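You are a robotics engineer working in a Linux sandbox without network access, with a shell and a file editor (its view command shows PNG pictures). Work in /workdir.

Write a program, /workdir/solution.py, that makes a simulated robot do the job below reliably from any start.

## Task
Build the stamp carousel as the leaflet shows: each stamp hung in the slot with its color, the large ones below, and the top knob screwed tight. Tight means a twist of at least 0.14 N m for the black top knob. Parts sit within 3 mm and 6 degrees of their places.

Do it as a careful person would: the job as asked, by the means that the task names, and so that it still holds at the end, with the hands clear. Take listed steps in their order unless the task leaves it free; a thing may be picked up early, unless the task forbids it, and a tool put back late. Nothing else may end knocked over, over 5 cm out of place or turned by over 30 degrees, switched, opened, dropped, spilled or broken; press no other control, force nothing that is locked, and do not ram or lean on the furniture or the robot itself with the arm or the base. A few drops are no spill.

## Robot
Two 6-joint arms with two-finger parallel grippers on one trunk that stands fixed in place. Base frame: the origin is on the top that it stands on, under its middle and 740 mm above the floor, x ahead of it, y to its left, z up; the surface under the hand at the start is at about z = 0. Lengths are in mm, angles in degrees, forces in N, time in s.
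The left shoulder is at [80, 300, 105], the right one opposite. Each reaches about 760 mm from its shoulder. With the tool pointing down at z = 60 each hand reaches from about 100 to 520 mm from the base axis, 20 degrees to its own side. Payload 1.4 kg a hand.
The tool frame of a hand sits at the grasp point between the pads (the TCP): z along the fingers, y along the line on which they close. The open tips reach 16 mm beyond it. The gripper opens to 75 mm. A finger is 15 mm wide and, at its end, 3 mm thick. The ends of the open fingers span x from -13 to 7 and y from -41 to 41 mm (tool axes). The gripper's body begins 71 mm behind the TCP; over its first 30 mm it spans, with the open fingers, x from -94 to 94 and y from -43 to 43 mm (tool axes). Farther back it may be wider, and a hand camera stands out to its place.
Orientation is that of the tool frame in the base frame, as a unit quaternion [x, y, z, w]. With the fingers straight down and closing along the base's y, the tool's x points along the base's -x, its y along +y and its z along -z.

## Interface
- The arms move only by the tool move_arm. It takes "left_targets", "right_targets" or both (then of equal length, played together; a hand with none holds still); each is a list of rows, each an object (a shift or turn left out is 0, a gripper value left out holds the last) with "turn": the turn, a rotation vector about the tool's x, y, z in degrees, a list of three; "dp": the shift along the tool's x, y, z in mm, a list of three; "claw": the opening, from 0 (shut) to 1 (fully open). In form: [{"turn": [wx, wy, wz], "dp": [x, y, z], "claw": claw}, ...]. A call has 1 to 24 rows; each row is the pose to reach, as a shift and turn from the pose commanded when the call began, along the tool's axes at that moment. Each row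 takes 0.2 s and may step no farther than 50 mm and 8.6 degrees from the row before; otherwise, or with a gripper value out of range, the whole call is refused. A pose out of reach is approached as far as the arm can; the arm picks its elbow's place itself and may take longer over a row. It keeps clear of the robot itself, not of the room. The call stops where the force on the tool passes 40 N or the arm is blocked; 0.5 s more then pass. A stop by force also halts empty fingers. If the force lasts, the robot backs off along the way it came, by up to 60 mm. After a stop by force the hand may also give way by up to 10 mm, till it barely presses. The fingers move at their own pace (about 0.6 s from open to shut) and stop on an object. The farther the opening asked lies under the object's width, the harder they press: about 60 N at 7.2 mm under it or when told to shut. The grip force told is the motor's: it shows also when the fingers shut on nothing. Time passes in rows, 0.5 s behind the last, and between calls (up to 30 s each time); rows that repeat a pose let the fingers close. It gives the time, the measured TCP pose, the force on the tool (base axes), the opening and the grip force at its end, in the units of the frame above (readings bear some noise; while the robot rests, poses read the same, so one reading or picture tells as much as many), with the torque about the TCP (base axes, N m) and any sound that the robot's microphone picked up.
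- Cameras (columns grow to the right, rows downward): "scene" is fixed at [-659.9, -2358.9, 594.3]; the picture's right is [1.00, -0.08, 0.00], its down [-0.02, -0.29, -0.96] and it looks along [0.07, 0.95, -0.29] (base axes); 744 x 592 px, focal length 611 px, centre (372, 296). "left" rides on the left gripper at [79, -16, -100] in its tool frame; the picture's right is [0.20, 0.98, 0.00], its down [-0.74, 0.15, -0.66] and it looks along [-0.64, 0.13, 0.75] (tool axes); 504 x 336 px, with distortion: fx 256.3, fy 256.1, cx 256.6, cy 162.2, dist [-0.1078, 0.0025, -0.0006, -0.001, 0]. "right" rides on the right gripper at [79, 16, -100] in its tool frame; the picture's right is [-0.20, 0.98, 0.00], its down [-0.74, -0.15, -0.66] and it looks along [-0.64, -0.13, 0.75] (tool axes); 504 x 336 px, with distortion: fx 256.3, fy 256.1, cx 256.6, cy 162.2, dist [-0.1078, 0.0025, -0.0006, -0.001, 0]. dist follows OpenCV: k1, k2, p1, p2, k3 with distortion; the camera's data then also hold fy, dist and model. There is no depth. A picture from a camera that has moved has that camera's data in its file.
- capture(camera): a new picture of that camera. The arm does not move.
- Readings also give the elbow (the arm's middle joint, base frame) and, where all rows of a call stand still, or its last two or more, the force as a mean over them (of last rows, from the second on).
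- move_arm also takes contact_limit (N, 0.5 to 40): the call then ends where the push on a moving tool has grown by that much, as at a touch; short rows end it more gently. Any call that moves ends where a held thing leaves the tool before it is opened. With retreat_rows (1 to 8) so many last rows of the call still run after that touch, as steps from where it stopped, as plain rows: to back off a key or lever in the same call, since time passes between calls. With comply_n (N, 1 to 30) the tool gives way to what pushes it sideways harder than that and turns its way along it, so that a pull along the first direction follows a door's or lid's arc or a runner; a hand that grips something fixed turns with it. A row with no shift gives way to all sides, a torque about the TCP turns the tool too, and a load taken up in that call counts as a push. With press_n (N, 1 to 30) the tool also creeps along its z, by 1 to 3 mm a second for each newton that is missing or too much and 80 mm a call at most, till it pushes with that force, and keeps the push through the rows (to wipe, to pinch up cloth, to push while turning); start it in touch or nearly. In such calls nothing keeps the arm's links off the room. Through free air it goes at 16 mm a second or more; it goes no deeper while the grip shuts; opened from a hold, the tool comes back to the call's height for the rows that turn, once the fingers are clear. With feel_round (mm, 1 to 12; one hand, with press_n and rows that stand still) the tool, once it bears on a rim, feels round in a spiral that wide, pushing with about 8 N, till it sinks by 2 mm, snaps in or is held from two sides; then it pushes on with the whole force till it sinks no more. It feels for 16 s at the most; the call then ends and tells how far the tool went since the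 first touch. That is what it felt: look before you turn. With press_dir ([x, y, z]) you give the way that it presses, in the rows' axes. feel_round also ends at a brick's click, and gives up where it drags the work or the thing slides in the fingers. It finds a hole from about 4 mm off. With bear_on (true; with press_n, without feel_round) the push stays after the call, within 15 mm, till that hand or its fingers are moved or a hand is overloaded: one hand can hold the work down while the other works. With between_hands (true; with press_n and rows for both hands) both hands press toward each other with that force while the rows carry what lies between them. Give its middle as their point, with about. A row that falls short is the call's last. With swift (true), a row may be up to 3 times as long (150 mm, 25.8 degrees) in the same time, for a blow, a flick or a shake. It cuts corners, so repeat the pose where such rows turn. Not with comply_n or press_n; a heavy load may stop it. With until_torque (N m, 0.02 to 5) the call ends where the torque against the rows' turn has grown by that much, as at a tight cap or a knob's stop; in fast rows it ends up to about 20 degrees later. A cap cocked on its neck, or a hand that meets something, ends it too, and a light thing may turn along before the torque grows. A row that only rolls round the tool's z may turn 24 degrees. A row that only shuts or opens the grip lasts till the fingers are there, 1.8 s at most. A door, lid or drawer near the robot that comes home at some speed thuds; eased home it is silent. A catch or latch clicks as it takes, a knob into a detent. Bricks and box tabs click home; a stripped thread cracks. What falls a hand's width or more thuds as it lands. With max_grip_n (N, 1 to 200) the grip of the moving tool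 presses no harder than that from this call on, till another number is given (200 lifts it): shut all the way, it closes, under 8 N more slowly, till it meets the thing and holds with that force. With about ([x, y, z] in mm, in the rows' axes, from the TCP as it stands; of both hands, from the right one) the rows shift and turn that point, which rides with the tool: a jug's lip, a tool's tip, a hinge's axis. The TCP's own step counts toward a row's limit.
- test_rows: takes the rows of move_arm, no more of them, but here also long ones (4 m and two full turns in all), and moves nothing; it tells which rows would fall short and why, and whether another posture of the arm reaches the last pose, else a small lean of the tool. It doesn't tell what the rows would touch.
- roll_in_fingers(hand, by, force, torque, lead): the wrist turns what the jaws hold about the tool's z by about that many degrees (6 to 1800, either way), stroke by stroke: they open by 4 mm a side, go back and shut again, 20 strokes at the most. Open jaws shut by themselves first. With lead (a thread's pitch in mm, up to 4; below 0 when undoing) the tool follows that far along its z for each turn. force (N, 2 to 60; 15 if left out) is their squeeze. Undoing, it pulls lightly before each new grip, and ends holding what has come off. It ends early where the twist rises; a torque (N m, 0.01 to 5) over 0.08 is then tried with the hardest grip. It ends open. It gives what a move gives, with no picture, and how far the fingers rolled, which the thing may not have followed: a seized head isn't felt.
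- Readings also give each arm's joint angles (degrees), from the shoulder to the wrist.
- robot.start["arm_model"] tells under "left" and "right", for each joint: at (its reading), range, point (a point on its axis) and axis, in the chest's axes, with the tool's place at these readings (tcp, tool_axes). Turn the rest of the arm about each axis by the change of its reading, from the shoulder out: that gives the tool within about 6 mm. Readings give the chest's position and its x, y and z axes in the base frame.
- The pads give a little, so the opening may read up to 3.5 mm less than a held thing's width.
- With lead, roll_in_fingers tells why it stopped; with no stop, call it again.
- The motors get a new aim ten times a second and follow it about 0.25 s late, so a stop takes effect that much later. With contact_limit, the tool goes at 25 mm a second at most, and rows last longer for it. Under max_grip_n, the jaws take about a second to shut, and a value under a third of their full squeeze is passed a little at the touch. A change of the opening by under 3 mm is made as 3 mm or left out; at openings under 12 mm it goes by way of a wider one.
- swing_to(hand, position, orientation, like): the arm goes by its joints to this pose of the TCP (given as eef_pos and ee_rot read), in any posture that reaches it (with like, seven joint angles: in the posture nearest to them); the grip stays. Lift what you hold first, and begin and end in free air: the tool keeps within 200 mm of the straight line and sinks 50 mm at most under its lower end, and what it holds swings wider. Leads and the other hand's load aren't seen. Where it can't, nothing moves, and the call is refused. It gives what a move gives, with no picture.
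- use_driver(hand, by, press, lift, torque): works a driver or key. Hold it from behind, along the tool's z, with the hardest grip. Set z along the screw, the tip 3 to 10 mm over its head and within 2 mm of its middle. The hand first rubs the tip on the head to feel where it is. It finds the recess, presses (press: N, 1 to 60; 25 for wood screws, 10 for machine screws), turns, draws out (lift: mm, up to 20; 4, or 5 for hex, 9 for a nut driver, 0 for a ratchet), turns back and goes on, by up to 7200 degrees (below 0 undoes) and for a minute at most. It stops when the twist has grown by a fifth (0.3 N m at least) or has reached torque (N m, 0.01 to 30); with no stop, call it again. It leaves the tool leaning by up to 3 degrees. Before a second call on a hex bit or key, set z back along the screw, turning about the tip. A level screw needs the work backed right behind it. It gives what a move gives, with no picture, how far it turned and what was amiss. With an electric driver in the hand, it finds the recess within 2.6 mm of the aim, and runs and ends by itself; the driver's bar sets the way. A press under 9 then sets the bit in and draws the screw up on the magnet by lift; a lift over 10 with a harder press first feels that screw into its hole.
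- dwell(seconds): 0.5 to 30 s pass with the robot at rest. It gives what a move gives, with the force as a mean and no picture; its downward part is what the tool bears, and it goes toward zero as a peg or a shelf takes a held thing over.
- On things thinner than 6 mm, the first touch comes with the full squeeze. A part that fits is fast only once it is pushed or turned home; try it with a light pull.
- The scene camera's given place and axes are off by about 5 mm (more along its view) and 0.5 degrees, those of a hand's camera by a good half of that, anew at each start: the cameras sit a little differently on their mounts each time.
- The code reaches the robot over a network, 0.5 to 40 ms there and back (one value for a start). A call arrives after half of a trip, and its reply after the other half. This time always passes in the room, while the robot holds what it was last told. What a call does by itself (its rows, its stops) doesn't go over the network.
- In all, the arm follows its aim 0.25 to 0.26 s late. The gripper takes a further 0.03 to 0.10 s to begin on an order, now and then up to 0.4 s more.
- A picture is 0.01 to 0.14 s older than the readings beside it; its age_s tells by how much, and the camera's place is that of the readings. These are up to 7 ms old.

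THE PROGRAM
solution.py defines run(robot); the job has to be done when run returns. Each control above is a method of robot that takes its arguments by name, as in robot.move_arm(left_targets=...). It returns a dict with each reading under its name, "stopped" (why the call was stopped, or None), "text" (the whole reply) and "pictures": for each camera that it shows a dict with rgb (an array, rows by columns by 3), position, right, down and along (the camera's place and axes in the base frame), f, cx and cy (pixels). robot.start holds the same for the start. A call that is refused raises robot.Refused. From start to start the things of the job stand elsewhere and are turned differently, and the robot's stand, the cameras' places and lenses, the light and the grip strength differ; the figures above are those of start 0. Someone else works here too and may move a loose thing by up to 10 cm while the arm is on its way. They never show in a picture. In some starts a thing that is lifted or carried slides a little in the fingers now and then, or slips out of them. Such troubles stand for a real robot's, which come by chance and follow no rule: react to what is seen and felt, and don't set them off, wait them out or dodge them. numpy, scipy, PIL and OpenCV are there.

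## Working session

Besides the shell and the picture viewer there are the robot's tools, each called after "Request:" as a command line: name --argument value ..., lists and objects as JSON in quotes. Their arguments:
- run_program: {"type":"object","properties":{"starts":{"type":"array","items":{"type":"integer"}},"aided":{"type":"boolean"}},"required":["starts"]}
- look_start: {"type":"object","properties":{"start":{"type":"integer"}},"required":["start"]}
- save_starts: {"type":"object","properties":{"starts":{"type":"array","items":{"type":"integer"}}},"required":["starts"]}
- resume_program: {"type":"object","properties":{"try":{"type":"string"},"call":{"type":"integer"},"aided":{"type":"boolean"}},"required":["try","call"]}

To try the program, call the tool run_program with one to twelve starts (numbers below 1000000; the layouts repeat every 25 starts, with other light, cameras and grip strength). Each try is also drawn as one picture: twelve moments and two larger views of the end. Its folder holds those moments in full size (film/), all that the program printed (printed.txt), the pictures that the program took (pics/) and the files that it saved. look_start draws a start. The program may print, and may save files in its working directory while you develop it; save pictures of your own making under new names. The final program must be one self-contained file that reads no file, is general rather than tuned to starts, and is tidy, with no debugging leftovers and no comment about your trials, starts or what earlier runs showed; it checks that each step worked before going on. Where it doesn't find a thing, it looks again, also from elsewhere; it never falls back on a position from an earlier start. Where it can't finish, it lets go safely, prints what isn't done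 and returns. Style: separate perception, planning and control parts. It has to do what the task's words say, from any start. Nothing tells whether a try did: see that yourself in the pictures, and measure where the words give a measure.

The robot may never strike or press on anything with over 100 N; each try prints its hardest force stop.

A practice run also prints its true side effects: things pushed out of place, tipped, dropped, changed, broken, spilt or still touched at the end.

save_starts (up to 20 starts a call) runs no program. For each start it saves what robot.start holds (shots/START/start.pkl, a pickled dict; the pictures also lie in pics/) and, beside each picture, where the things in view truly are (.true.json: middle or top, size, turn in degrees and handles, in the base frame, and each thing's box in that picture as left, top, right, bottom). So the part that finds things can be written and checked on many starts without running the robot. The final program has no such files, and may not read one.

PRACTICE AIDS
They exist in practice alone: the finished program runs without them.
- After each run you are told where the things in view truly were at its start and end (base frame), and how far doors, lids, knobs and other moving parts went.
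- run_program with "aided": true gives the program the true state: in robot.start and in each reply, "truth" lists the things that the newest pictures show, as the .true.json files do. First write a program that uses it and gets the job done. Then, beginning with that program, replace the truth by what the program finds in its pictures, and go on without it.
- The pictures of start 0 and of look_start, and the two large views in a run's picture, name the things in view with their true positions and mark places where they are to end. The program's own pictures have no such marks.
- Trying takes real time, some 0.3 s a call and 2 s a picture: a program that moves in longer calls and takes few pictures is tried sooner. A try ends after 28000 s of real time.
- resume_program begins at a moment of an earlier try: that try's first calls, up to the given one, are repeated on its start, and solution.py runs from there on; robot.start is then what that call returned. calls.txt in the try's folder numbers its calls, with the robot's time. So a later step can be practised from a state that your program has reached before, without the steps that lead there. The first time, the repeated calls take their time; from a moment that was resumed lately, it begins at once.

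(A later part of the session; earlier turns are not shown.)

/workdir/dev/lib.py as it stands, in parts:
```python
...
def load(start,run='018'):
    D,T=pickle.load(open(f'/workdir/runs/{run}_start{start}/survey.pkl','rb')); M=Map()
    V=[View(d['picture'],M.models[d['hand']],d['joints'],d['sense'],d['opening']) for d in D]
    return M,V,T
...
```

```bash
cd /workdir; cat src/f_find.py; cat src/f_scene.py
```

```text
# ======================================================================================
# Perception: searching pictures for parts and reading their colors
# ======================================================================================

def table_grid(x, y, step):
    """Points (rows x columns x 3) on the table between these bounds."""
    return np.stack(np.meshgrid(np.arange(*x, step), np.arange(*y, step), [0.0], indexing="ij"), -1)[:, :, 0]


def peaks(grid, merit, apart, least):
    """The grid's points where the merit is the highest within so many steps, best first."""
    merit = merit.astype(np.float32)
    top = (merit >= cv2.dilate(merit, np.ones((2 * apart + 1,) * 2))) & (merit > least)
    return grid[top][np.argsort(-merit[top])]


def disc_sums(values, weights, radius):
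    """Over a disc around each cell: the weighted sum, the weights' sum and the area."""
    disc = cv2.getStructuringElement(cv2.MORPH_ELLIPSE, (2 * int(radius) + 1,) * 2).astype(np.float32)
    return np.array([cv2.filter2D(np.float32(cells), -1, disc, borderType=cv2.BORDER_CONSTANT)
                     for cells in (values * weights, weights)] + [np.full(values.shape, disc.sum())])


def find_wheel(view, kind, grid):
    """The best fit of a wheel anywhere on the table, even if the camera's place is known badly."""
    radius, slots = WHEELS[kind]
    cells = radius / (grid[1, 0, 0] - grid[0, 0, 0])
    pixels, distance = view.locate(grid)
    shade, shown = np.log(view.sample(pixels)[..., 2] + 10), view.shows(pixels) & (distance < 750)
    disc = disc_sums(shade, shown, cells)
    rim = disc_sums(shade, shown, 1.25 * cells) - disc
    contrast = disc[0] / np.maximum(disc[1], 1) - rim[0] / np.maximum(rim[1], 1)
    angles, fits = np.arange(0, 360, 2.5), []
    for spot in peaks(grid, contrast * (disc[1] > 0.55 * disc[2]) * (rim[1] > 0.4 * rim[2]), int(cells), 0.22)[:2]:
        pixels = view.locate(spot + direction(angles) * [[[radius - DOT_INSET]], [[radius - 12]]])[0]
        shade, shown = view.sample(pixels).min(-1), view.shows(pixels)
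        wave = np.sum(shown * (np.median(shade) - shade) * np.exp(1j * slots * angles * RAD))
        pose = inverse(view.pose) @ standing(*spot, np.angle(wave, deg=True) / slots)
        fits.append(fit_shape(view, SHAPES[kind], pose, (15, 15, 25, 4, 4, 6), (9, 7, 5, 3, 2, 1.5)))
    return max((fit for fit in fits if fit.support > 0.8 and fit.samples > 120), key=lambda fit: fit.support,
               default=None)


def blob_spots(views, grid, height, radius):
    """Places over which the pictures show a patch unlike what lies this far around it, best first."""
    total, weight = np.zeros((2,) + grid.shape[:2])
    for view in views:
        pixels, distance = view.locate(grid + height * UP)
        near = view.shows(pixels, border=8) & (distance < 700)
        pixels, distance = pixels[near], distance[near]
        stretch = np.sqrt(1 + np.sum(((pixels - view.centre) / view.focal) ** 2, 1))
        around = pixels + circle(radius, count=8)[:, None, :2] * (view.focal[0] * stretch / distance)[:, None]
        soft = cv2.GaussianBlur(np.log(view.rgb + 10), (0, 0), 0.075 * radius)
        contrast = np.sort(np.linalg.norm(view.sample(around, soft) - view.sample(pixels, soft), axis=-1), 0)[2]
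        trust = np.minimum(1, (400 / distance) ** 2)
        total[near] += trust * contrast / (contrast + 0.4)
        weight[near] += trust
    return peaks(grid, cv2.GaussianBlur(total / (weight + 0.5), (0, 0), 0.06 * radius), int(radius / 4), 0.12)


def align(views, shape, poses, reach):
    """Of these poses, each shifted over the table by up to reach, the one that best meets edges."""
    shifts = box(*[np.linspace(-reach, reach, int(reach) + 1)] * 2, [0])
    total, weight = np.zeros((2, len(poses), len(shifts)))
    for view in views:
        back = inverse(view.pose)
        for number, pose in enumerate(poses):
            line = outline(view, shape, back @ pose, spacing=3)
            if len(line.points) > 10:
                middle = apply(back @ pose, line.points).mean(0)
                pixels = line.pixels + (view.project(middle + shifts @ back[:3, :3].T) - view.project(middle))[:, None]
                step = np.clip(500 / middle[2], 1.2, 3) * line.normals
                contrast = np.linalg.norm(view.sample(pixels + step) - view.sample(pixels - step), axis=-1)
                shown = view.shows(pixels)
                total[number] += np.sum(shown * contrast / (contrast + 25), 1)
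                weight[number] += shown.sum(1)
    number, best = np.unravel_index(np.argmax(total / (weight + 10)), total.shape)
    return shifted(poses[number], shifts[best])


def trial(views, kind, spot, rest):
    """How well (0 to 1) the pictures agree on a part of this kind near the spot, and its place."""
    shape = SHAPES[kind]
    if lean_of(rest) > 45:
        pose = align(views, shape, standing(*spot, np.arange(0, 360, 12)) @ rest, 20)
        pose = align(views, shape, pose @ inverse(rest) @ standing(0, 0, 0, np.arange(-9, 10, 3)) @ rest, 4)
    else:
        pose = align(views, shape, [standing(*spot)], 30 if kind == "foot" else 14)
        if kind in STAMPS:
            pose = align(views, shape, pose @ standing(0, 0, 0, np.arange(0, 180, 15)), 4)
    slack, reaches = (4, (7, 5, 3, 2, 1.5)) if kind == "foot" else (1.5, (3, 2, 1.5))
    fits = [fit_shape(view, shape, inverse(view.pose) @ pose, (slack, slack, 1, 0.3, 0.3, 5), reaches, pivot=inverse(rest))
            for view in views]
    weights = np.minimum([fit.samples for fit in fits], 70)
    return weights @ [fit.support for fit in fits] / (weights.sum() + 8), Place(pose, rest)


def sight_quality(view, cameras, points, border=22):
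    """How well (0 to 1) each camera pose shows each point, with the lens and mask of this view."""
    local = apply(inverse(cameras), points)
    distance = np.linalg.norm(local, axis=-1)
    steep = (cameras[:, None, 2, 3] - points[:, 2]) / distance
    shown = view.shows(view.project(local), border) & (local[..., 2] > 20)
    return shown * np.minimum(1, (420 / distance) ** 2) * np.clip(steep / 0.6, 0, 1)


def patch_color(view, points, least=0.99):
    """The median color at points of the base frame; NaN if too few of them are shown."""
    pixels = view.locate(points)[0]
    shown = view.shows(pixels)
    return np.median(view.sample(pixels[shown]), 0) if shown.mean() >= least else np.full(3, np.nan)


def handle_color(view, kind, pose):
    radius, bottom = STAMPS[kind][2:]
    return patch_color(view, apply(pose, box(*[(-0.4 * radius, 0, 0.4 * radius)] * 2, (bottom + 5, bottom + 10))))


def dot_colors(view, kind, pose):
    """The colors of a wheel's dots, free of the cast that the white between them has."""
    radius, slots = WHEELS[kind]
    patch = circle(3.5, PLATE_TOP, 8, (radius - DOT_INSET, 0))
    colors = np.array([patch_color(view, apply(pose @ turn, patch))
                       for turn in standing(0, 0, 0, np.arange(2 * slots) * 180 / slots)])
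    whites = colors[1::2][np.isfinite(colors[1::2, 0])]
    return colors[::2] * 220 / (np.median(whites, 0) if len(whites) else np.nan)


def color_distances(colors, names):
    """How unlike each color is to each named one, whatever the brightness; 0 where none was seen."""
    both = np.vstack([colors, [COLORS[name] for name in names]])
    chroma = both - both.mean(1, keepdims=True)
    tints = chroma / (np.linalg.norm(chroma, axis=1) + 0.15 * both.max(1) + 3)[:, None]
    return np.nan_to_num(np.linalg.norm(tints[:len(colors), None] - tints[len(colors):], axis=2))


def median_color(colors):
    colors = np.reshape(colors, (-1, 3))
    colors = colors[np.isfinite(colors[:, 0])]
    return np.median(colors, 0) if len(colors) else np.full(3, np.nan)


def name_colors(colors, palette):
    """A different name of the palette for each color."""
    return [palette[index] for index in linear_sum_assignment(color_distances(colors, palette) ** 2)[1]]


def shows_block(view, shape, pose):
    """Whether enough of a stamp's block is in sight to tell how it is turned."""
    return bool(np.sum(outline(view, shape, pose).paints != "handle") >= 35)


def label_evidence(view, kind, pose):
    """Above 0 if an upright stamp shows the label on its block's -y side or bare wood on its +y side.
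    The label is bluer than the wood of the block's top, and its print makes it uneven."""
    half_length, half_width = STAMPS[kind][:2]
    local = inverse(view.pose) @ pose
    eye = inverse(local)[:3, 3]

    def colors(points, above, margin):
        clear = view.without([apply(local, hull) for hull in SHAPES[kind].bulk if hull[0, 2] > above], margin)
        pixels = view.project(apply(local, points))
        return view.sample(pixels)[clear.shows(pixels)] + 1

    along = np.linspace(-0.75, 0.75, 15) * half_length
    face = colors(box(along, [np.sign(eye[1]) * half_width], np.linspace(6, 11, 5)), FLARE_TOP, 0)
    top = colors(box(1.1 * along, np.linspace(-0.7, 0.7, 5) * half_width, [BLOCK_TOP]), RUBBER_TOP, 1)
    if len(face) < 45 or lean_of(pose) > 25:
        return 0.0
    blueness = [np.log(part[:, 2].sum() / part[:, 0].sum()) if len(part) > 14 else -0.62 for part in (face, top)]
    likeness = blueness[0] - 0.4 * blueness[1] + 0.6 * np.log(face.sum(1) + 7).std() + 0.29
    pixels_high = abs(unit(eye)[1]) * 10 * view.focal[0] / np.linalg.norm(eye)
    return -np.sign(eye[1]) * np.clip(likeness, -0.25, 0.25) * 0.7 * np.clip(pixels_high - 1.6, 0, 6) ** 2


# ======================================================================================
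# Perception: what is known of the parts, kept up to date with every picture
# ======================================================================================

class Part:
    """A part of the kit. label is the evidence that a stamp's label is on its -y side."""

    def __init__(self, kind, place):
        self.kind, self.shape, self.place = kind, SHAPES[kind], place
        self.color, self.dots, self.label = None, None, 0.0
        self.fitted, self.tight, self.lost, self.abandoned = kind == "foot", False, False, False
        self.inspected, self.reseated, self.taken = 0, 0, []

    def __str__(self):
        return self.kind.replace(" ", f" {self.color} ") if self.color else self.kind

    @property
    def pose(self):
        return self.place.pose

    @property
    def centre(self):
        return apply(self.pose, [self.shape.middle * UP])[0]

    @property
    def hulls(self):
        pose = self.pose
        return [apply(pose, points) for points in self.shape.bulk]

    @property
    def resting(self):
        return isinstance(self.place, Place) and not self.lost

    @property
    def lying(self):
        return self.resting and lean_of(self.pose) > 45

    @property
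    def askew(self):
        """Whether a held part is not square to the jaws. It is then only laid down again."""
        return abs(self.place.offset[1, 2]) > 0.15

    @property
    def reversed(self):
        """Whether a stamp was seen hanging with its label toward the post."""
        return self.label < -0.5

    def distance(self, points):
        """How far the points are beside the part, seen from above."""
        x, y, radius = column(np.concatenate(self.hulls))[:3]
        return np.linalg.norm(points[..., :2] - [x, y], axis=-1) - radius

    def may_show(self, views, point, tolerance):
        """Whether the pictures have a stamp's color at this point; other parts are not told by color."""
        color = median_color([patch_color(view, point + circle(4, count=6)) for view in views])
        return not self.color or color_distances([color], [self.color])[0, 0] < tolerance

    def note_label(self, evidence):
        """Adds evidence, and turns the stamp's frame round if the label is on the other side."""
        self.label += evidence
        if self.label < 0:
            self.label, half_turn = -self.label, standing(0, 0, 0, 180)
            if isinstance(self.place, Place):
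                self.place.rest = self.place.rest @ half_turn
            else:
                self.place.offset = self.place.offset @ half_turn


class Scene:
    """The parts that were found. Its pose is that of the post, on which the carousel is built."""

    TABLE = (-30, 620)

    def __init__(self):
        self.map, self.parts = Map(), []

    def all_of(self, kind):
        return [part for part in self.parts if part.kind == kind]

    def one(self, kind):
        return next(iter(self.all_of(kind)), None)

    def held_by(self, arm):
        return next((part for part in self.parts if getattr(part.place, "base", None) is arm), None)

    def missing(self):
        return [kind for kind, count in COUNTS.items() if len(self.all_of(kind)) < count]

    @property
    def pose(self):
        return standing(*self.one("foot").pose[:2, 3])

    def wheel_for(self, stamp):
        return next(self.one(wheel) for wheel in CARRIES if CARRIES[wheel] == stamp.kind)

    def seat_of(self, stamp, out=0.0, up=0.0):
        """The pose of a stamp in the slot of its color."""
        wheel = self.wheel_for(stamp)
        return wheel.pose @ slot_pose(wheel.kind, wheel.dots.index(stamp.color) * 360 / len(wheel.dots), out, up)

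    def miss_of(self, stamp):
        """The twist from its seat to a stamp, taken at its head: x runs along the rim, y toward the post."""
        head = standing(0, 0, STAMPS[stamp.kind][3])
        return to_twist(inverse(self.seat_of(stamp) @ head) @ stamp.pose @ head)

    def settle(self, part):
        """Notes where a part that leaves the fingers will come to rest."""
        pose = part.pose
        on_post = inverse(self.pose) @ pose
        if part.kind in SEATS and np.linalg.norm(on_post[:2, 3]) < 15 and pose[2, 3] < POST_TOP + 3:
            height = np.clip(pose[2, 3], SEATS["knob"], KNOB_START) if part.kind == "knob" else SEATS[part.kind]
            part.place = Attached(self, standing(0, 0, height, yaw_of(on_post)))
        elif part.kind in STAMPS and self.wheel_for(part).fitted and np.linalg.norm(self.miss_of(part)[:3]) < 18:
            part.place = Attached(self.wheel_for(part), inverse(self.wheel_for(part).pose) @ self.seat_of(part))
        else:
            rest = min(rests_of(part.kind), key=lambda rest: np.linalg.norm(rest[2, :3] - pose[2, :3]))
            part.place, part.lost = Place(pose, rest), pose[2, 3] > rest[2, 3] + 5

    def unblocked(self, view, pose, middle, ignore=()):
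        """The view without the parts that may hide one at this pose."""
        camera, hulls = view.pose, []
        reach = np.linalg.norm(pose[:2, 3] - camera[:2, 3])
        height = apply(pose, [middle * UP])[0, 2]
        for part in self.parts:
            if part not in ignore and not part.lost:
                nearer = np.linalg.norm(part.pose[:2, 3] - camera[:2, 3]) < reach - 5
                hulls += [hull for hull in part.hulls
                          if hull[:, 2].min() > height - 1.5 or (nearer and hull[:, 2].max() > pose[2, 3] + 6)]
        return view.without([apply(inverse(camera), hull) for hull in hulls])

    def view_of(self, view, part):
        return self.unblocked(view, part.pose, part.shape.middle, [part])

    @staticmethod
    def best_views(views, point, count):
        merits = np.array([sight_quality(view, view.pose[None], point[None], 12)[0, 0]
                           / np.linalg.norm(view.pose[:3, 3] - point) for view in views])
        return [views[index] for index in np.argsort(-merits)[:count] if merits[index] > 3e-4]

    def sight(self, view, part, slack=3.0):
        """Fits a resting part near its place in one picture, and keeps a good fit for the map."""
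        pose = inverse(view.pose) @ part.pose
        middle = apply(pose, [part.shape.middle * UP])[0]
        if (not 30 < middle[2] < 700 or np.any(abs(view.project(middle) - view.centre) > 0.6 * view.size)
                or view.model.hides(view.joints, part.centre)):
            return None
        view = self.view_of(view, part)
        wide = np.clip(slack * view.focal[0] / middle[2], 3, 10)
        fit = fit_shape(view, part.shape, pose, (slack, slack, 1.2, 0.6, 0.6, 5), (wide, 0.7 * wide, 3, 2, 1.5),
                        pivot=inverse(part.place.rest))
        if fit.samples < 25:
            return None
        if fit.support > 0.66:
            self.map.sightings.append(Sighting(view, fit, part.place))
            if part.kind in STAMPS:
                part.note_label(label_evidence(view, part.kind, view.pose @ fit.pose))
        return fit

    def find_wheels(self, views):
        """Wheels show their whole pose in one picture, so the arms are first calibrated on them."""
        grid = table_grid(self.TABLE, (-750, 1100), 5)
        for view, kind in itertools.product(views, WHEELS):
            fit = find_wheel(view, kind, grid)
            if fit and all(wheel.resting and wheel.dots is None for wheel in self.all_of(kind)):
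                if not self.one(kind):
                    self.parts.append(Part(kind, Place(view.pose @ fit.pose)))
                wheel = self.one(kind)
                turn = yaw_of(wheel.pose) - yaw_of(view.pose @ fit.pose)
                pose = fit.pose @ standing(0, 0, 0, turn - wrap(turn, 360 / WHEELS[kind][1]))
                fit = fit_shape(view, wheel.shape, pose, (15, 15, 25, 4, 4, 6), (2, 1.5))
                self.map.sightings.append(Sighting(view, fit, wheel.place))
        self.map.adjust((300, 100, 30, 10, 3, 3))

    def is_taken(self, point, ignore=None, room=6.0):
        return any(part.distance(point) < room for part in self.parts if part.resting and part is not ignore)

    def candidates(self, views, kind, grid, count, sought=None, rest=np.eye(4)):
        """The likeliest places of such a part that no other part explains, with their scores.
        A known part that is sought may touch others or be at its last place, and its color comes first."""
        middle = apply(rest, [SHAPES[kind].middle * UP])[0, 2]
        spots = blob_spots(views, grid, middle, 75 if kind == "foot" else 20)
        spots = [spot for spot in spots if body_room(*spot) > 0.4 * SHAPES[kind].radius]
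        if sought:
            spots.sort(key=lambda spot: not sought.may_show(views, spot + middle * UP, 0.6))
            spots.insert(0, sought.centre * [1, 1, 0])
        spots, found = (spot for spot in spots if not self.is_taken(spot, sought, -5 if sought else 6)), []
        for spot in itertools.islice(spots, count):
            best = [self.unblocked(view, standing(*spot), middle, [sought])
                    for view in self.best_views(views, spot + middle * UP, 3)]
            if best:
                found.append((*trial(best, kind, spot, rest), kind))
        return found

    def discover(self, views, kinds, stretch, least):
        """Adds the missing parts of these kinds that can be found on this stretch of the table.
        Returns the other places at which one may be, the likeliest first."""
        views = [view for view in views if self.map.knows(view.model)]
        grid = table_grid((self.TABLE[0], self.pose[0, 3] + 205) if self.one("foot") else self.TABLE, stretch, 3)
        count = 8 + sum(COUNTS[kind] - len(self.all_of(kind)) for kind in kinds) + 30 * ("foot" in kinds)
        found = [one for kind in kinds if kind in self.missing() for one in self.candidates(views, kind, grid, count)]
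        found, new = sorted(found, key=lambda one: -one[0]), []
        for score, place, kind in found:
            if score > least and kind in self.missing() and not self.is_taken(place.pose[:3, 3]):
                new.append(Part(kind, place))
                self.parts.append(new[-1])
        for view, part in itertools.product(views, new):
            self.sight(view, part, 4)
        self.map.adjust((10, 3))
        leads = [place.pose[:3, 3] for score, place, kind in found if kind in self.missing()]
        return [lead for lead in leads if not self.is_taken(lead)]

    def read_colors(self, views):
        """Names the colors of the stamps and dots that have none yet."""
        for kind in STAMPS:
            new = [stamp for stamp in self.all_of(kind) if not stamp.color]
            free = [name for name in PALETTES[kind] if all(stamp.color != name for stamp in self.all_of(kind))]
            colors = [median_color([handle_color(self.view_of(view, stamp), kind, stamp.pose)
                                    for view in self.best_views(views, stamp.centre, 5)]) for stamp in new]
            for stamp, name in zip(new, name_colors(colors, free) if new else ()):
                stamp.color = name
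        for wheel in (part for part in self.parts if part.kind in WHEELS and not part.dots):
            colors = np.array([dot_colors(self.view_of(view, wheel), wheel.kind, wheel.pose)
                               for view in self.best_views(views, wheel.centre, 7)])
            wheel.dots = name_colors([median_color(dot) for dot in np.swapaxes(colors, 0, 1)], PALETTES[wheel.kind])

    def review(self, view, skip=None):
        """Checks the resting parts against a new picture. Those that were moved are followed if it is from above."""
        fits = {part: self.sight(view, part) for part in self.parts if part.resting and part is not skip}
        self.map.adjust()
        for part, fit in fits.items():
            gone = fit and fit.support < 0.42 and fit.samples > 40 and unit(view.pose[:3, 3] - part.centre)[2] > 0.25
            if gone and (part.color or part.dots or part.kind not in PALETTES):
                self.refind([view], part, 125, 0.7)

    @staticmethod
    def by_dots(view, wheel, pose):
        """The wheel's pose, turned by whole slots so that the dots' colors are in their places."""
        slots = len(wheel.dots)
        distances = color_distances(dot_colors(view, wheel.kind, pose), wheel.dots)
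        shift = np.argmin([np.trace(np.roll(distances, -shift, 0)) + 1.2 * (shift > 0) for shift in range(slots)])
        return pose @ standing(0, 0, 0, shift * 360 / slots)

    def refind(self, views, part, reach, least):
        """Looks for a part up to reach from where it was; tells whether it was found."""
        x, y = part.pose[:2, 3]
        if part.kind in WHEELS:
            grid = table_grid((x - reach - 110, x + reach + 110), (y - reach - 110, y + reach + 110), 5)
            fits = [(view, find_wheel(view, part.kind, grid)) for view in views]
            found = [(fit.support, Place(self.by_dots(view, part, view.pose @ fit.pose))) for view, fit in fits if fit]
        else:
            grid = table_grid((x - reach, x + reach), (y - reach, y + reach), 3)
            found = [one[:2] for rest in rests_of(part.kind)[::2]
                     for one in self.candidates(views, part.kind, grid, int(reach / 20) + 1, part, rest)]
        for score, place in sorted(found, key=lambda one: -one[0]):
            middle = apply(place.pose, [part.shape.middle * UP])[0]
            stray = lean_of(place.pose) > 45 and middle[1] < self.pose[1, 3] + OTHER_WORK
            if score > least - 0.06 * bool(part.color) and part.may_show(views, middle, 0.4) and not stray:
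                part.place, part.lost, part.label, part.inspected = place, False, 0.0, 0
                for view in views:
                    self.sight(view, part)
                self.map.adjust()
                return True
        return False

    def check_yaw(self, view, stamp):
        """Turns a standing stamp on the map if a close picture shows its block clearly better that way."""
        view, pose = self.view_of(view, stamp), inverse(view.pose) @ stamp.pose
        fits = [fit_shape(view, stamp.shape, pose @ turn, (4, 4, 1.2, 0.6, 0.6, 8), (8, 5, 3, 2, 1.5))
                for turn in standing(0, 0, 0, [0, 20, -20, 40, -40, 60, -60, 80, -80])]
        best = max(fits, key=lambda fit: fit.support)
        if best.support > max(0.66, fits[0].support + 0.03) and gap(fits[0].pose, best.pose)[1] > 5:
            stamp.place = Place(view.pose @ best.pose)
            stamp.label *= gap(pose, best.pose)[1] < 40

    def measure(self, view, part):
        """The pose of a resting part as this picture shows it, if it is near its place."""
        if part.kind in STAMPS and not part.lying:
            self.check_yaw(view, part)
        rest, fit = part.place.rest, self.sight(view, part, 4)
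        if not fit or fit.support < 0.55:
            return None
        level = view.pose @ fit.pose @ inverse(rest)
        return standing(*level[:3, 3], yaw_of(level)) @ part.place.rest

    def measure_held(self, view, part, shape=None):
        """Corrects how the part sits in the fingers; tells whether the picture shows it there.
        It can slide, pitch and spin between the jaws, but hardly move across them."""
        shape, hold, back = shape or CLOSE_SHAPES[part.kind], part.place.offset, inverse(view.model.mount)
        tool, stamp = inverse(hold), part.kind in STAMPS
        pivot = standing(0, 0, (tool @ [0, 0, 7, 1])[2], heading(tool[:3, 1]) - 90)
        if stamp:
            view = self.unblocked(view, part.pose, shape.middle, [part, self.wheel_for(part)])
        plain = not stamp or shows_block(view, shape, back @ hold)
        slack, enough = ((2, 0.8, 2, 1, 4, 7), 0.8) if plain else ((1.5, 0.8, 1.5, 0.5, 1, 0.1), 0.6)
        slips = [frame(rot(1, pitch), slide * UP)
                 for pitch, slide in ((0, 0), (8, 0), (-8, 0), (0, -5), (16, -2), (-16, -2))]
        slips += list(standing(0, 0, 0, [16, -16, 34, -34, 56, -56, 80, -80])) * (stamp and plain)
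        best = fit_near(view, shape, back @ hold, slack, pivot, slips, enough)
        if best.merit < 0.5:
            return False
        part.place.offset = inverse(back) @ best.pose
        part.label *= gap(hold, part.place.offset)[1] < 40
        if stamp and shape is CLOSE_SHAPES[part.kind]:
            part.note_label(label_evidence(view, part.kind, view.pose @ best.pose))
        return True

    def measure_wheel(self, view, wheel):
        """Corrects the pose of a wheel on the post; tells whether the picture shows it there."""
        view, back = self.view_of(view, wheel), inverse(view.pose)
        level = self.pose @ standing(0, 0, SEATS[wheel.kind], yaw_of(wheel.pose))
        best = best_fit((fit_shape(view, wheel.shape, back @ level @ standing(0, 0, 0, turn), (2, 2, 1.5, 1, 1, 8),
                                   (8, 5, 3, 2, 1.5), back @ level) for turn in (0, 7, -7, 14, -14, 21, -21, 28)), 0.8)
        if best.merit < (0.62 if best.samples > 50 else 0.8) or best.samples < 35:
            return False
        wheel.place.offset = inverse(self.pose) @ self.by_dots(view, wheel, view.pose @ best.pose)
        return True

    def measure_hung(self, view, stamp):
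        """Corrects how a stamp hangs in its slot; tells whether the picture shows it there.
        A clear look at its outer face outweighs what was known of its label."""
        wheel, seat = self.wheel_for(stamp), self.seat_of(stamp)
        view = self.unblocked(view, seat, stamp.shape.middle, [stamp, wheel])
        shape, pose = hung_shape(wheel.kind), inverse(view.pose) @ seat @ standing(0, 0, 0, self.miss_of(stamp)[5])
        plain = shows_block(view, shape, pose)
        slips = [*standing(0, [0, -5, -10]), *standing(0, 0, 0, [12, -12, 26, -26, 45, -45] * plain)]
        best = fit_near(view, shape, pose, (1, 3, 0.4, 1, 1, 7 if plain else 0.1), standing(0, 0, shape.middle), slips, 0.78)
        if best.merit < 0.48:
            return False
        stamp.place, stamp.lost = Attached(wheel, inverse(wheel.pose) @ view.pose @ best.pose), False
        view = view.without([apply(best.pose, shape.solids[-1].points)])
        stamp.label = min(stamp.label, 2.5) + label_evidence(view, stamp.kind, stamp.pose)
        return True

    def measure_threaded(self, view, part):
        """Corrects the pose of a part on the post; tells whether the picture shows it at its place."""
        fit = fit_shape(self.view_of(view, part), part.shape, inverse(view.pose) @ part.pose, (1, 1, 4, 1, 1, 3),
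                        (8, 5, 3, 2, 1.5))
        x, y, z = (inverse(self.pose) @ view.pose @ fit.pose)[:3, 3]
        seated = fit.support > 0.5 and -4.5 < z - SEATS[part.kind] < (12 if part.kind == "knob" else 4.5)
        if seated:
            part.place.offset = standing(x, y, z)
        return seated
```

```bash
cd /workdir; cat src/m_job.py; sed -n 255,330p src/l_skills.py; cat /tmp/lab_a.log
```

```text
# ======================================================================================
# The job
# ======================================================================================

class Unfinished(Exception):
    """The job cannot go on."""


class Job(Fitter):
    LOOSE_KINDS = [kind for kind in SHAPES if kind not in WHEELS and kind != "foot"]

    def __init__(self, robot):
        super().__init__(robot)
        self.lenses = {hand: self.look(arm, robot.start) for hand, arm in self.arms.items()}
        self.focus = None

    @property
    def stretch(self):
        """The range of y in which the kit may lie."""
        return self.scene.pose[1, 3] + np.array([-450, 560]) if self.scene.one("foot") else (-700, 1100)

    def raise_hands(self):
        for arm in self.arms.values():
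            arm.synchronize()
            place = arm.pose[:3, 3]
            arm.slide(tool_pose([*place[:2], 265], heading(place - arm.model.base[:3, 3]), 33), speed=25, end="roughly")

    def look_over(self, hand, points, need, most):
        """Pictures from above that show the points as often as is needed, and the need that is left."""
        space, views = self.planner.space(hand, floor=POST_TOP + 7), []
        chosen, need = choose_lookouts(space, self.lenses[hand], points, need, most)
        for joints in chosen:
            with suppress(Trouble):
                views.append(self.look_from(hand, space.model.tool(joints)))
        return views, need

    def look_round(self, views):
        """Adds pictures of the whole table from above, and finds the wheels and the foot on the way."""
        points = table_grid((20, 545), (-700, 1100), 26).reshape(-1, 3) + 20 * UP
        reach = {hand: np.linalg.norm(points - arm_base(hand)[:3, 3], axis=1) for hand in SIDES}
        needs = {hand: np.where(points[:, 1] * side > -60, 2.5, 1.0) * (reach[hand] > 70) * (reach[hand] < 740)
                 for hand, side in SIDES.items()}
        for hand in list(SIDES) * 3:
            need, (low, high) = needs[hand], self.stretch
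            need *= (points[:, 1] > low) & (points[:, 1] < high)
            wheels = [wheel.centre for wheel in self.scene.parts if wheel.kind in WHEELS and wheel.resting]
            if hand not in self.planner.hands:
                need += sum(4.0 * (np.linalg.norm(points - wheel, axis=1) < 90) for wheel in wheels)
            new, needs[hand] = self.look_over(hand, points, need, 6)
            views += new
            self.scene.find_wheels(new)
            self.scene.discover(views, ["foot"], self.stretch, 0.66)

    def find_missing(self, views):
        """Finds the parts in these pictures, with a close look wherever one may be."""
        visited = []
        for attempt in range(9):
            leads = self.scene.discover(views, self.LOOSE_KINDS, self.stretch, 0.7)
            leads = [lead for lead in leads if all(np.linalg.norm(lead - old) > 45 for old in visited)]
            if not self.scene.missing() or not leads:
                break
            visited.append(leads[0])
            for side in range(2):
                with suppress(Trouble):
                    views.append(self.look_closely(leads[0] + 30 * UP))
                    self.scene.review(views[-1])
        self.scene.discover(views, self.LOOSE_KINDS, self.stretch, 0.58)

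    def survey(self, views):
        for attempt in range(2):
            self.look_round(views)
            if self.scene.one("foot"):
                self.find_missing(views)
            if not self.scene.missing():
                break
        if not all(self.scene.one(kind) for kind in ("foot", *WHEELS)):
            raise Unfinished("the foot and both wheels were not all found")
        self.scene.read_colors(views)

    def begin(self):
        """Maps the table. The foot is found once more at the end, in all pictures and with both arms calibrated."""
        views = list(self.lenses.values())
        self.scene.find_wheels(views)
        self.raise_hands()
        self.survey(views)
        self.scene.refind(views, self.scene.one("foot"), 40, 0.8)

    def read_label(self, stamp):
        stamp.inspected += 1
        view = self.look_closely(stamp.pose[:3, 3] + 12 * UP, stamp.pose[:3, 1])
        self.confirm(view, stamp)

    def search(self, part):
        """Looks for a lost part around the place where it was last known: from above, closely, then everywhere."""
        centre, views = part.pose[:3, 3] * [1, 1, 0] + 20 * UP, []
        points = centre + table_grid((-150, 151), (-150, 151), 25).reshape(-1, 3)
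        for hand in sorted(self.planner.hands, key=lambda hand: gap(arm_base(hand), part.pose)[0]):
            for view in self.look_over(hand, points, 2.5, 3)[0]:
                views.append(view)
                self.scene.review(view)
            if self.scene.refind(views, part, 220, 0.7):
                return
        for shift in [np.zeros(3)] * 2 + list(circle(110, count=5)):
            with suppress(Trouble):
                views.append(self.look_closely(centre + shift))
                self.scene.review(views[-1])
                if self.scene.refind(views[-2:], part, 240, 0.66):
                    return
        self.look_round(views)
        if not self.scene.refind(views, part, 500, 0.66):
            part.abandoned = True
            raise Trouble(f"the {part} was not found")

    def advance(self, parts, plan):
        """Does the next thing that one of these parts needs; plan chooses among those on the table."""
        for held in filter(None, map(self.scene.held_by, self.arms.values())):
            step = plan([held]) if held in parts and not held.askew else Step(np.inf)
            return self.perform(step if step.cost < np.inf else self.planner.clear_away([held]))
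        for part in parts:
            self.focus = part
            if part.lost:
                return self.search(part)
            if part.lying:
                parts, plan = [part], self.planner.clear_away
                break
            if not part.resting:
                return self.perform(self.planner.reseat(part)) if part.kind in STAMPS else self.inspect(part)
            if part.kind in STAMPS and part.label < 0.6 and part.inspected < 3:
                return self.read_label(part)
        step = plan(parts)
        if step.cost == np.inf:
            step = self.planner.make_way(parts[0])
        if parts[0].lying and step.part in (None, parts[0]):
            step = self.planner.push(parts[0]) or step
        parts[0].abandoned = step.cost == np.inf
        return self.perform(step)

    def perform(self, step):
        if step.cost == np.inf:
            raise Trouble("no hand can do the next step")
        self.focus = step.part
        {"take": self.take, "push": self.push, "table": self.leave, "post": self.thread, "slot": self.hang,
         "turn": self.turn}[step.action](step)

    def persist(self, pending, act, patience):
        """Acts on the parts that pending lists until there are none, and tries again after trouble.
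        A part that keeps giving trouble waits until the others have had their turn."""
        troubles = []
        for attempt in range(5 * patience):
            parts = [part for part in pending() if not part.abandoned]
            parts = [part for part in parts if troubles.count(part) < 6] or parts
            if not parts or len(troubles) > patience:
                return
            try:
                act(parts)
            except Trouble as trouble:
                print(f"Trying again: {trouble}.")
                troubles.append(self.focus)
                self.planner.shun()
                for arm in self.arms.values():
                    self.notice_loss(arm)

    def make_room(self):
        """Moves what stands too near the post, before the large wheel comes over it."""
        def pending():
            return [part for part in self.scene.parts if not part.fitted and part.kind != "large wheel"
                    and (not part.resting or self.planner.in_the_way(part))]

        self.persist(pending, lambda parts: self.advance(parts[:1], self.planner.clear_away), 16)

    def fit(self, kind, plan):
        def pending():
            return [part for part in self.scene.all_of(kind) if not part.fitted]

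        self.persist(pending, lambda parts: self.advance(parts, plan), 12 + 2 * COUNTS[kind])
        if kind in self.scene.missing():
            self.survey([])
        for part in pending():
            part.abandoned = False
        self.persist(pending, lambda parts: self.advance(parts, plan), 14)
        if kind in SEATS and (pending() or kind in self.scene.missing()):
            raise Unfinished(f"the {kind} could not be fitted")

    def build(self):
        self.begin()
        for kind in SEATS:
            if kind == "large wheel":
                self.make_room()
            self.fit(kind, self.planner.thread)
            if kind in CARRIES:
                self.fit(CARRIES[kind], self.planner.hang)
        knob = self.scene.one("knob")
        self.persist(lambda: [knob] * (not knob.tight),
                     lambda parts: self.tighten(knob) if knob.fitted else self.advance(parts, self.planner.thread), 12)

    def finish(self):
        """Puts down what is still held, clears the hands, and tells what is not done."""
        for arm in self.arms.values():
            self.persist(lambda: [part for part in [self.scene.held_by(arm)] if part],
                         lambda parts: self.leave(self.planner.clear_away(parts)), 3)
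        for arm in self.arms.values():
            with suppress(Trouble):
                self.park(arm)
        undone = [f"{part} not fitted" for part in self.scene.parts if not part.fitted]
        undone += [f"{kind} not found" for kind in self.scene.missing()]
        undone += ["knob not tight"] * (not any(part.tight for part in self.scene.parts))
        print("Not done: " + ", ".join(undone) + "." if undone else "The carousel is built and its knob is tight.")


def run(robot):
    job = Job(robot)
    try:
        job.build()
    except (Unfinished, Trouble) as reason:
        print(f"Stopping: {reason}.")
    job.finish()
        above = arm.pose
        with self.way_out(arm, above):
            self.feel_for_post(arm, part, tool_at)
            if part.kind == "knob":
                above = shifted(arm.pose, 25 * UP)
            else:
                self.lower(arm, part, lowest)
                self.look_at_held(arm, part)
                if part.pose[2, 3] > min(lowest + 15, POST_TOP - 8):
                    raise Trouble(f"the {part} sticks on the post")
            self.release(arm, GRIPS[part.kind].opening)
            if part.kind not in WHEELS:
                part.fitted = self.scene.measure_threaded(self.look(arm), part)
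        arm.slide(above, speed=20, end="roughly")

    def inspect(self, part):
        """Looks whether a part that was let go on the post sits at its place."""
        for attempt in range(3):
            view = self.look_closely(part.centre)
            self.scene.review(view)
            part.fitted = (self.scene.measure_wheel if part.kind in WHEELS else self.scene.measure_threaded)(view, part)
            if part.fitted:
                return
        part.lost = True
        raise Trouble(f"the {part} is not on the post")

    def slot_tool(self, stamp, out, up):
        """The tool's pose at which the held stamp is that far out of its slot and above its seat."""
        return self.scene.seat_of(stamp, out, up) @ inverse(stamp.place.offset)

    def look_at_slot(self, arm, stamp, out, up):
        """The twist from its seat to the stamp that is held about there, as a new picture shows them."""
        wheel = self.scene.wheel_for(stamp)
        view = self.look_at_held(arm, stamp, hung_shape(wheel.kind, out, up))
        if not self.scene.measure_wheel(view, wheel) and out > 0:
            raise Trouble("the wheel is not to be seen")
        return self.scene.miss_of(stamp)

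    def hang(self, step):
        arm = self.arms[step.hand]
        self.travel(arm, self.slot_tool(step.part, *SLOT_HOVER), "roughly")
        self.insert(arm, step.part)

    def insert(self, arm, stamp):
        """Lines a held stamp up at the mouth of its slot, where all of it can be seen, and hangs it."""
        play = neck_play(self.scene.wheel_for(stamp).kind)
        with self.way_out(arm, self.slot_tool(stamp, *SLOT_HOVER)):
            for attempt in range(4):
                arm.slide(self.slot_tool(stamp, SLOT_MOUTH, play))
                miss = self.look_at_slot(arm, stamp, SLOT_MOUTH, play)
                if stamp.reversed:
                    stamp.note_label(0)
                    raise Trouble(f"the label of the {stamp} faces inward")
                if abs(miss[0]) > 25 or abs(miss[5]) > 30:
                    raise Trouble(f"the slot of the {stamp} is elsewhere")
                if abs(miss[0]) < 4 and abs(miss[5]) < 8:
                    break
        with self.way_out(arm, self.slot_tool(stamp, SLOT_MOUTH, play), self.slot_tool(stamp, *SLOT_HOVER)):
            arm.slide(*(self.slot_tool(stamp, *where) for where in ((SLOT_MOUTH - 8, play), (5, play), SLOT_END)),
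                      speed=5, end="touch")
        self.seat(arm, stamp)

    def seat(self, arm, stamp):
        """Sets down a stamp that is held over the end of its slot, and looks how it hangs."""
        play = neck_play(self.scene.wheel_for(stamp).kind)
        with self.way_out(arm, *(self.slot_tool(stamp, *where) for where in ((5, play), (SLOT_MOUTH, play), SLOT_HOVER))):
            miss = self.look_at_slot(arm, stamp, *SLOT_END)
            if abs(miss[0]) > 5 or abs(miss[1]) > 9:
                raise Trouble(f"the {stamp} is not in its slot")
            arm.slide(self.slot_tool(stamp, SLOT_END[0], 3), self.slot_tool(stamp, SLOT_END[0], 0), speed=3, end="touch")
        self.release(arm, GRIPS[stamp.kind].narrow_opening)
        arm.slide(shifted(arm.pose, 28 * UP), end="roughly")
        try:
            view = self.look_from(*self.planner.side_look(stamp))
        except Trouble:
            view = self.look(arm)
053_start408 113 8
053_start409 99 6
053_start410 103 7
053_start411 100 5
053_start412 96 8
053_start413 110 6
053_start414 124 9
053_start415 93 7
053_start416 96 8
053_start417 96 8
055_start418 109 7
055_start419 192 12
055_start420 112 7
055_start421 97 7
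055_start422 126 10
055_start423 121 7
055_start424 110 5
055_start425 97 6
055_start426 90 5
055_start427 130 10
055_start428 100 7
055_start429 108 7
058_start507 109 9
058_start612 84 5
058_start613 121 7
058_start614 128 6
058_start615 72 5
058_start616 99 7
058_start617 99 6
058_start618 111 6
058_start619 107 5
058_start620 141 8
058_start621 95 5
058_start622 174 9
056_start418 122 7
056_start419 123 6
056_start420 144 7
056_start421 91 4
056_start422 3 0
056_start423 140 7
056_start424 100 6
056_start425 42 2
062_start630 165 12
062_start631 175 14
062_start632 144 11
062_start633 156 12
062_start634 138 10
062_start635 173 12
062_start636 157 11
062_start637 107 9
062_start638 192 12
062_start639 167 15
062_start640 106 6
062_start641 130 8
041_start208 98 6
041_start212 116 9
041_start213 133 7
041_start214 122 7
041_start215 72 5
041_start216 96 6
042_start217 103 7
042_start218 88 5
042_start219 88 4
042_start220 93 6
042_start221 93 5
042_start223 286 13
046_start228 110 6
046_start229 92 6
046_start231 112 8
046_start232 100 6
046_start236 77 6
046_start247 133 8
047_start250 166 11
047_start251 158 9
```

```bash
cd /workdir/dev; sed -n 330,350p ../src/l_skills.py; python3 lab1.py b '075*'; sleep 20; tail -8 /tmp/lab_a.log; ps aux | grep lab1 | head -3
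```

```text
            view = self.look(arm)
        self.check_hung(view, stamp)

    def check_hung(self, view, stamp):
        """Tells whether the picture shows a stamp in its slot, and notes if it hangs well there."""
        seen = self.scene.measure_wheel(view, self.scene.wheel_for(stamp)) and self.scene.measure_hung(view, stamp)
        miss = self.scene.miss_of(stamp)
        straight = max(-miss[1] / 1.9, abs(miss[5]) / 3.6) < 1 + 0.15 * stamp.reseated
        stamp.fitted = seen and straight and not stamp.reversed
        return seen

    def turn(self, step):
        """Takes hold of a hanging stamp, leads the wheel round by it, and hangs it anew."""
        arm, stamp, wheel = self.arms[step.hand], step.part, self.scene.wheel_for(step.part)

        def grasp():
            return frame(self.scene.seat_of(stamp)[:3, :3], stamp.pose[:3, 3]) @ step.grasp

        arm.grip(GRIPS[stamp.kind].narrow_opening)
        self.travel(arm, shifted(grasp(), 28 * UP))
        if not self.check_hung(self.look(arm), stamp):
075_start715 95 6
046_start232 100 6
046_start236 77 6
046_start247 133 8
047_start250 166 11
047_start251 158 9
047_start252 221 11
047_start255 94 8
047_start256 164 14
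agent    17316  0.0  0.0   4320  2656 ?        S    12:59   0:00 grep lab1
```

```bash
cd /workdir/dev; sleep 25; ps aux | grep lab1 | head -3; cat > lab2.py <<'E'
import pickle, numpy as np, collections
D=pickle.load(open('/tmp/lab_a.pkl','rb'))+pickle.load(open('/tmp/lab_b.pkl','rb'))
for d in D:
    e=d['eye']; d['dist']=np.linalg.norm(e); d['ph']=abs(e[1])/d['dist']*10*d['f']/d['dist']; d['pw']=10*d['f']/d['dist']
if __name__=='__main__':
    print(len(D))
    for name in ['review','measure','measure_held','measure_hung']:
        for lo,hi in [(0,1.6),(1.6,2.5),(2.5,3.5),(3.5,5),(5,7),(7,10),(10,99)]:
            S=[d for d in D if d['name']==name and lo<=d['ph']<hi]
            if not S: continue
            nz=[d for d in S if d['old']!=0]
            w=[d for d in nz if (d['old']>0)!=d['label']]
            print(name,lo,hi,len(S),'nonzero',len(nz),'label',sum(d['label'] for d in nz),'wrong',len(w),'wrong sum %.1f'%sum(abs(d['old']) for d in w),'right sum %.1f'%(sum(abs(d['old']) for d in nz)-sum(abs(d['old']) for d in w)))
E
python3 lab2.py
```

```text
agent    17334  0.0  0.0   4320  2640 ?        S    12:59   0:00 grep lab1
9563
review 0 1.6 796 nonzero 0 label 0 wrong 0 wrong sum 0.0 right sum 0.0
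review 1.6 2.5 454 nonzero 362 label 199 wrong 25 wrong sum 0.2 right sum 12.2
review 2.5 3.5 640 nonzero 496 label 247 wrong 7 wrong sum 0.7 right sum 151.2
review 3.5 5 1047 nonzero 808 label 394 wrong 7 wrong sum 2.6 right sum 912.0
review 5 7 1190 nonzero 904 label 439 wrong 4 wrong sum 3.9 right sum 2641.9
review 7 10 681 nonzero 440 label 207 wrong 0 wrong sum 0.0 right sum 2546.4
review 10 99 129 nonzero 37 label 16 wrong 0 wrong sum 0.0 right sum 220.2
measure 0 1.6 458 nonzero 0 label 0 wrong 0 wrong sum 0.0 right sum 0.0
measure 1.6 2.5 208 nonzero 192 label 92 wrong 19 wrong sum 0.1 right sum 6.3
measure 2.5 3.5 218 nonzero 209 label 84 wrong 7 wrong sum 0.4 right sum 47.9
measure 3.5 5 247 nonzero 242 label 86 wrong 5 wrong sum 0.5 right sum 263.3
measure 5 7 284 nonzero 269 label 151 wrong 4 wrong sum 3.9 right sum 887.1
measure 7 10 333 nonzero 325 label 253 wrong 1 wrong sum 0.1 right sum 1917.4
measure 10 99 94 nonzero 49 label 27 wrong 0 wrong sum 0.0 right sum 304.5
measure_held 0 1.6 294 nonzero 0 label 0 wrong 0 wrong sum 0.0 right sum 0.0
measure_held 1.6 2.5 148 nonzero 142 label 55 wrong 26 wrong sum 0.3 right sum 2.3
measure_held 2.5 3.5 152 nonzero 152 label 86 wrong 5 wrong sum 0.7 right sum 43.6
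measure_held 3.5 5 114 nonzero 113 label 39 wrong 7 wrong sum 0.5 right sum 92.7
measure_held 5 7 179 nonzero 179 label 37 wrong 2 wrong sum 1.0 right sum 536.9
measure_held 7 10 197 nonzero 197 label 107 wrong 0 wrong sum 0.0 right sum 1173.7
measure_held 10 99 294 nonzero 294 label 236 wrong 0 wrong sum 0.0 right sum 1831.2
measure_hung 0 1.6 132 nonzero 0 label 0 wrong 0 wrong sum 0.0 right sum 0.0
measure_hung 1.6 2.5 40 nonzero 2 label 2 wrong 0 wrong sum 0.0 right sum 0.2
measure_hung 2.5 3.5 54 nonzero 9 label 9 wrong 0 wrong sum 0.0 right sum 2.2
measure_hung 3.5 5 90 nonzero 33 label 32 wrong 1 wrong sum 0.1 right sum 44.5
measure_hung 5 7 125 nonzero 85 label 85 wrong 0 wrong sum 0.0 right sum 278.6
measure_hung 7 10 248 nonzero 229 label 229 wrong 0 wrong sum 0.0 right sum 1432.4
measure_hung 10 99 717 nonzero 714 label 711 wrong 0 wrong sum 0.0 right sum 4490.6
```

```bash
cd /workdir/dev; cat > lab3.py <<'E'
from lab2 import *
import cv2
S=[d for d in D if d['old']!=0 and (d['old']>0)!=d['label'] and abs(d['old'])>0.1]+[d for d in D if d['run'].startswith('075') and 'red' in d['word'] and 'small' in d['word']]
tiles=[]
for d in S:
    print(d['run'],d['index'],d['name'],d['word'],'ph %.1f pw %.1f'%(d['ph'],d['pw']),'label',d['label'],'old %.2f'%d['old'],'yawerr %.1f'%d['yawerr'],'vis %.2f'%d['fm'].mean(), np.round(d['eye']))
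    f=d['face'].astype(float).transpose(1,0,2)[::-1]; m=d['fm'].T[::-1]
    f=np.clip(f*200/np.percentile(f,98),0,255); f[~m]*=0.35
    t=cv2.resize(f.astype(np.uint8),(246,90),interpolation=cv2.INTER_NEAREST); t=np.vstack([np.zeros((16,246,3),np.uint8),t]); t=np.hstack([t,np.zeros((106,4,3),np.uint8)])
    cv2.putText(t,'%s %s %d %.1f ph%.1f'%(d['run'][-3:],d['word'][:9],d['label'],d['old'],d['ph']),(2,12),0,0.42,(255,255,255),1); tiles.append(t)
while len(tiles)%5: tiles.append(tiles[0]*0)
cv2.imwrite('/tmp/m.png',np.vstack([np.hstack(tiles[i:i+5]) for i in range(0,len(tiles),5)])[...,::-1])
E
python3 lab3.py
```

```text
055_start423 53 review small orange stamp ph 5.4 pw 7.3 label True old -0.28 yawerr -5.0 vis 0.99 [125. 258. 202.]
055_start427 53 review small yellow stamp ph 4.3 pw 8.5 label True old -0.31 yawerr -0.3 vis 1.00 [-150.  154.  213.]
055_start427 60 measure large teal stamp ph 6.7 pw 9.4 label True old -0.68 yawerr 0.6 vis 1.00 [ 29. 194. 190.]
055_start427 61 review large teal stamp ph 4.1 pw 5.6 label True old -0.13 yawerr -0.8 vis 1.00 [240. 334. 192.]
055_start427 61 review large orange stamp ph 5.2 pw 6.0 label True old -0.64 yawerr 1.5 vis 0.79 [ 104. -366.  192.]
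055_start427 62 measure large blue stamp ph 4.1 pw 9.3 label True old -0.10 yawerr -2.9 vis 1.00 [  75. -120.  235.]
058_start618 97 measure_held large purple stamp ph 2.6 pw 15.1 label False old 0.11 yawerr -0.9 vis 1.00 [-128.   29.  107.]
058_start618 153 measure small green stamp ph 3.4 pw 16.8 label False old 0.13 yawerr -0.2 vis 0.97 [-136.   30.   60.]
058_start618 154 measure_held small green stamp ph 3.8 pw 17.5 label False old 0.18 yawerr -0.3 vis 1.00 [-138.   31.   38.]
058_start620 51 measure large purple stamp ph 6.2 pw 9.2 label True old -0.18 yawerr -0.6 vis 1.00 [ -71. -187.  194.]
062_start630 69 review large blue stamp ph 4.3 pw 6.4 label False old 1.30 yawerr -2.3 vis 1.00 [220. 270. 196.]
062_start635 64 review small blue stamp ph 6.6 pw 9.1 label True old -1.47 yawerr -4.2 vis 1.00 [ 36. 204. 189.]
062_start635 144 measure small blue stamp ph 6.1 pw 9.6 label True old -0.88 yawerr -0.8 vis 1.00 [ -84. -168.  188.]
062_start635 145 measure small blue stamp ph 6.0 pw 8.0 label True old -2.15 yawerr -4.2 vis 0.76 [114. 242. 178.]
062_start638 159 measure small blue stamp ph 3.9 pw 13.3 label True old -0.11 yawerr 0.4 vis 1.00 [-108.  -57.  149.]
041_start215 116 review small red stamp ph 5.7 pw 6.3 label True old -1.51 yawerr 1.0 vis 1.00 [ 87. 367. 147.]
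042_start218 45 review large red stamp ph 4.3 pw 8.4 label False old 0.71 yawerr -0.5 vis 0.97 [226. 153. 132.]
042_start218 86 measure_held large purple stamp ph 2.6 pw 16.0 label False old 0.15 yawerr -0.6 vis 1.00 [-120.   26.  103.]
042_start220 49 review large yellow stamp ph 3.3 pw 8.4 label True old -0.14 yawerr -0.4 vis 1.00 [ 156. -121.  234.]
042_start223 93 measure_held large pink stamp ph 3.9 pw 16.3 label False old 0.13 yawerr -0.3 vis 1.00 [124.  37.  90.]
042_start223 94 measure large pink stamp ph 3.0 pw 14.6 label False old 0.13 yawerr 0.8 vis 0.78 [127.  36. 115.]
046_start231 133 measure small orange stamp ph 3.6 pw 14.5 label False old 0.14 yawerr 0.1 vis 1.00 [119.  44. 123.]
046_start231 134 measure_held small orange stamp ph 5.1 pw 16.2 label False old 0.89 yawerr -1.8 vis 1.00 [114.  50.  97.]
047_start256 151 measure_held small orange stamp ph 3.3 pw 16.1 label False old 0.35 yawerr -2.3 vis 1.00 [121.  32.  99.]
075_start715 98 review small red stamp ph 3.4 pw 10.6 label True old -0.46 yawerr -0.0 vis 1.00 [-218.   78.   72.]
075_start715 50 review small red stamp ph 4.3 pw 8.7 label True old -0.00 yawerr -1.4 vis 0.00 [126. 147. 224.]
075_start715 69 review small red stamp ph 5.1 pw 12.2 label True old 0.01 yawerr 0.3 vis 1.00 [-119.   88.  150.]
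075_start715 98 review small red stamp ph 3.4 pw 10.6 label True old -0.46 yawerr -0.0 vis 1.00 [-218.   78.   72.]
075_start715 108 measure small red stamp ph 2.4 pw 14.4 label False old -0.01 yawerr -1.0 vis 1.00 [-122.  -30.  126.]
075_start715 109 measure_held small red stamp ph 2.3 pw 16.1 label False old -0.02 yawerr -0.1 vis 1.00 [-123.  -23.   99.]
075_start715 112 measure_hung small red stamp ph 11.2 pw 14.0 label False old -4.31 yawerr 0.5 vis 1.00 [ -51. -146.   97.]
075_start715 113 measure_hung small red stamp ph 6.0 pw 13.4 label True old -0.00 yawerr 0.8 vis 0.00 [-86.  85. 148.]
075_start715 115 measure_held small red stamp ph 7.4 pw 15.1 label True old 5.94 yawerr -0.9 vis 1.00 [ 92. -84. 116.]
075_start715 116 measure small red stamp ph 6.0 pw 13.3 label True old 3.40 yawerr -1.4 vis 1.00 [ 91. -87. 146.]
075_start715 117 review small red stamp ph 3.5 pw 16.3 label True old 0.00 yawerr -1.7 vis 0.00 [ 48. -34. 146.]
075_start715 127 measure small red stamp ph 2.2 pw 14.3 label True old 0.04 yawerr -1.7 vis 1.00 [-123.  -28.  128.]
075_start715 128 measure_held small red stamp ph 2.3 pw 16.0 label True old -0.01 yawerr -0.8 vis 1.00 [-123.  -23.  100.]
075_start715 131 measure_hung small red stamp ph 11.3 pw 14.0 label True old 6.30 yawerr -1.6 vis 1.00 [ -50. -147.   96.]
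```

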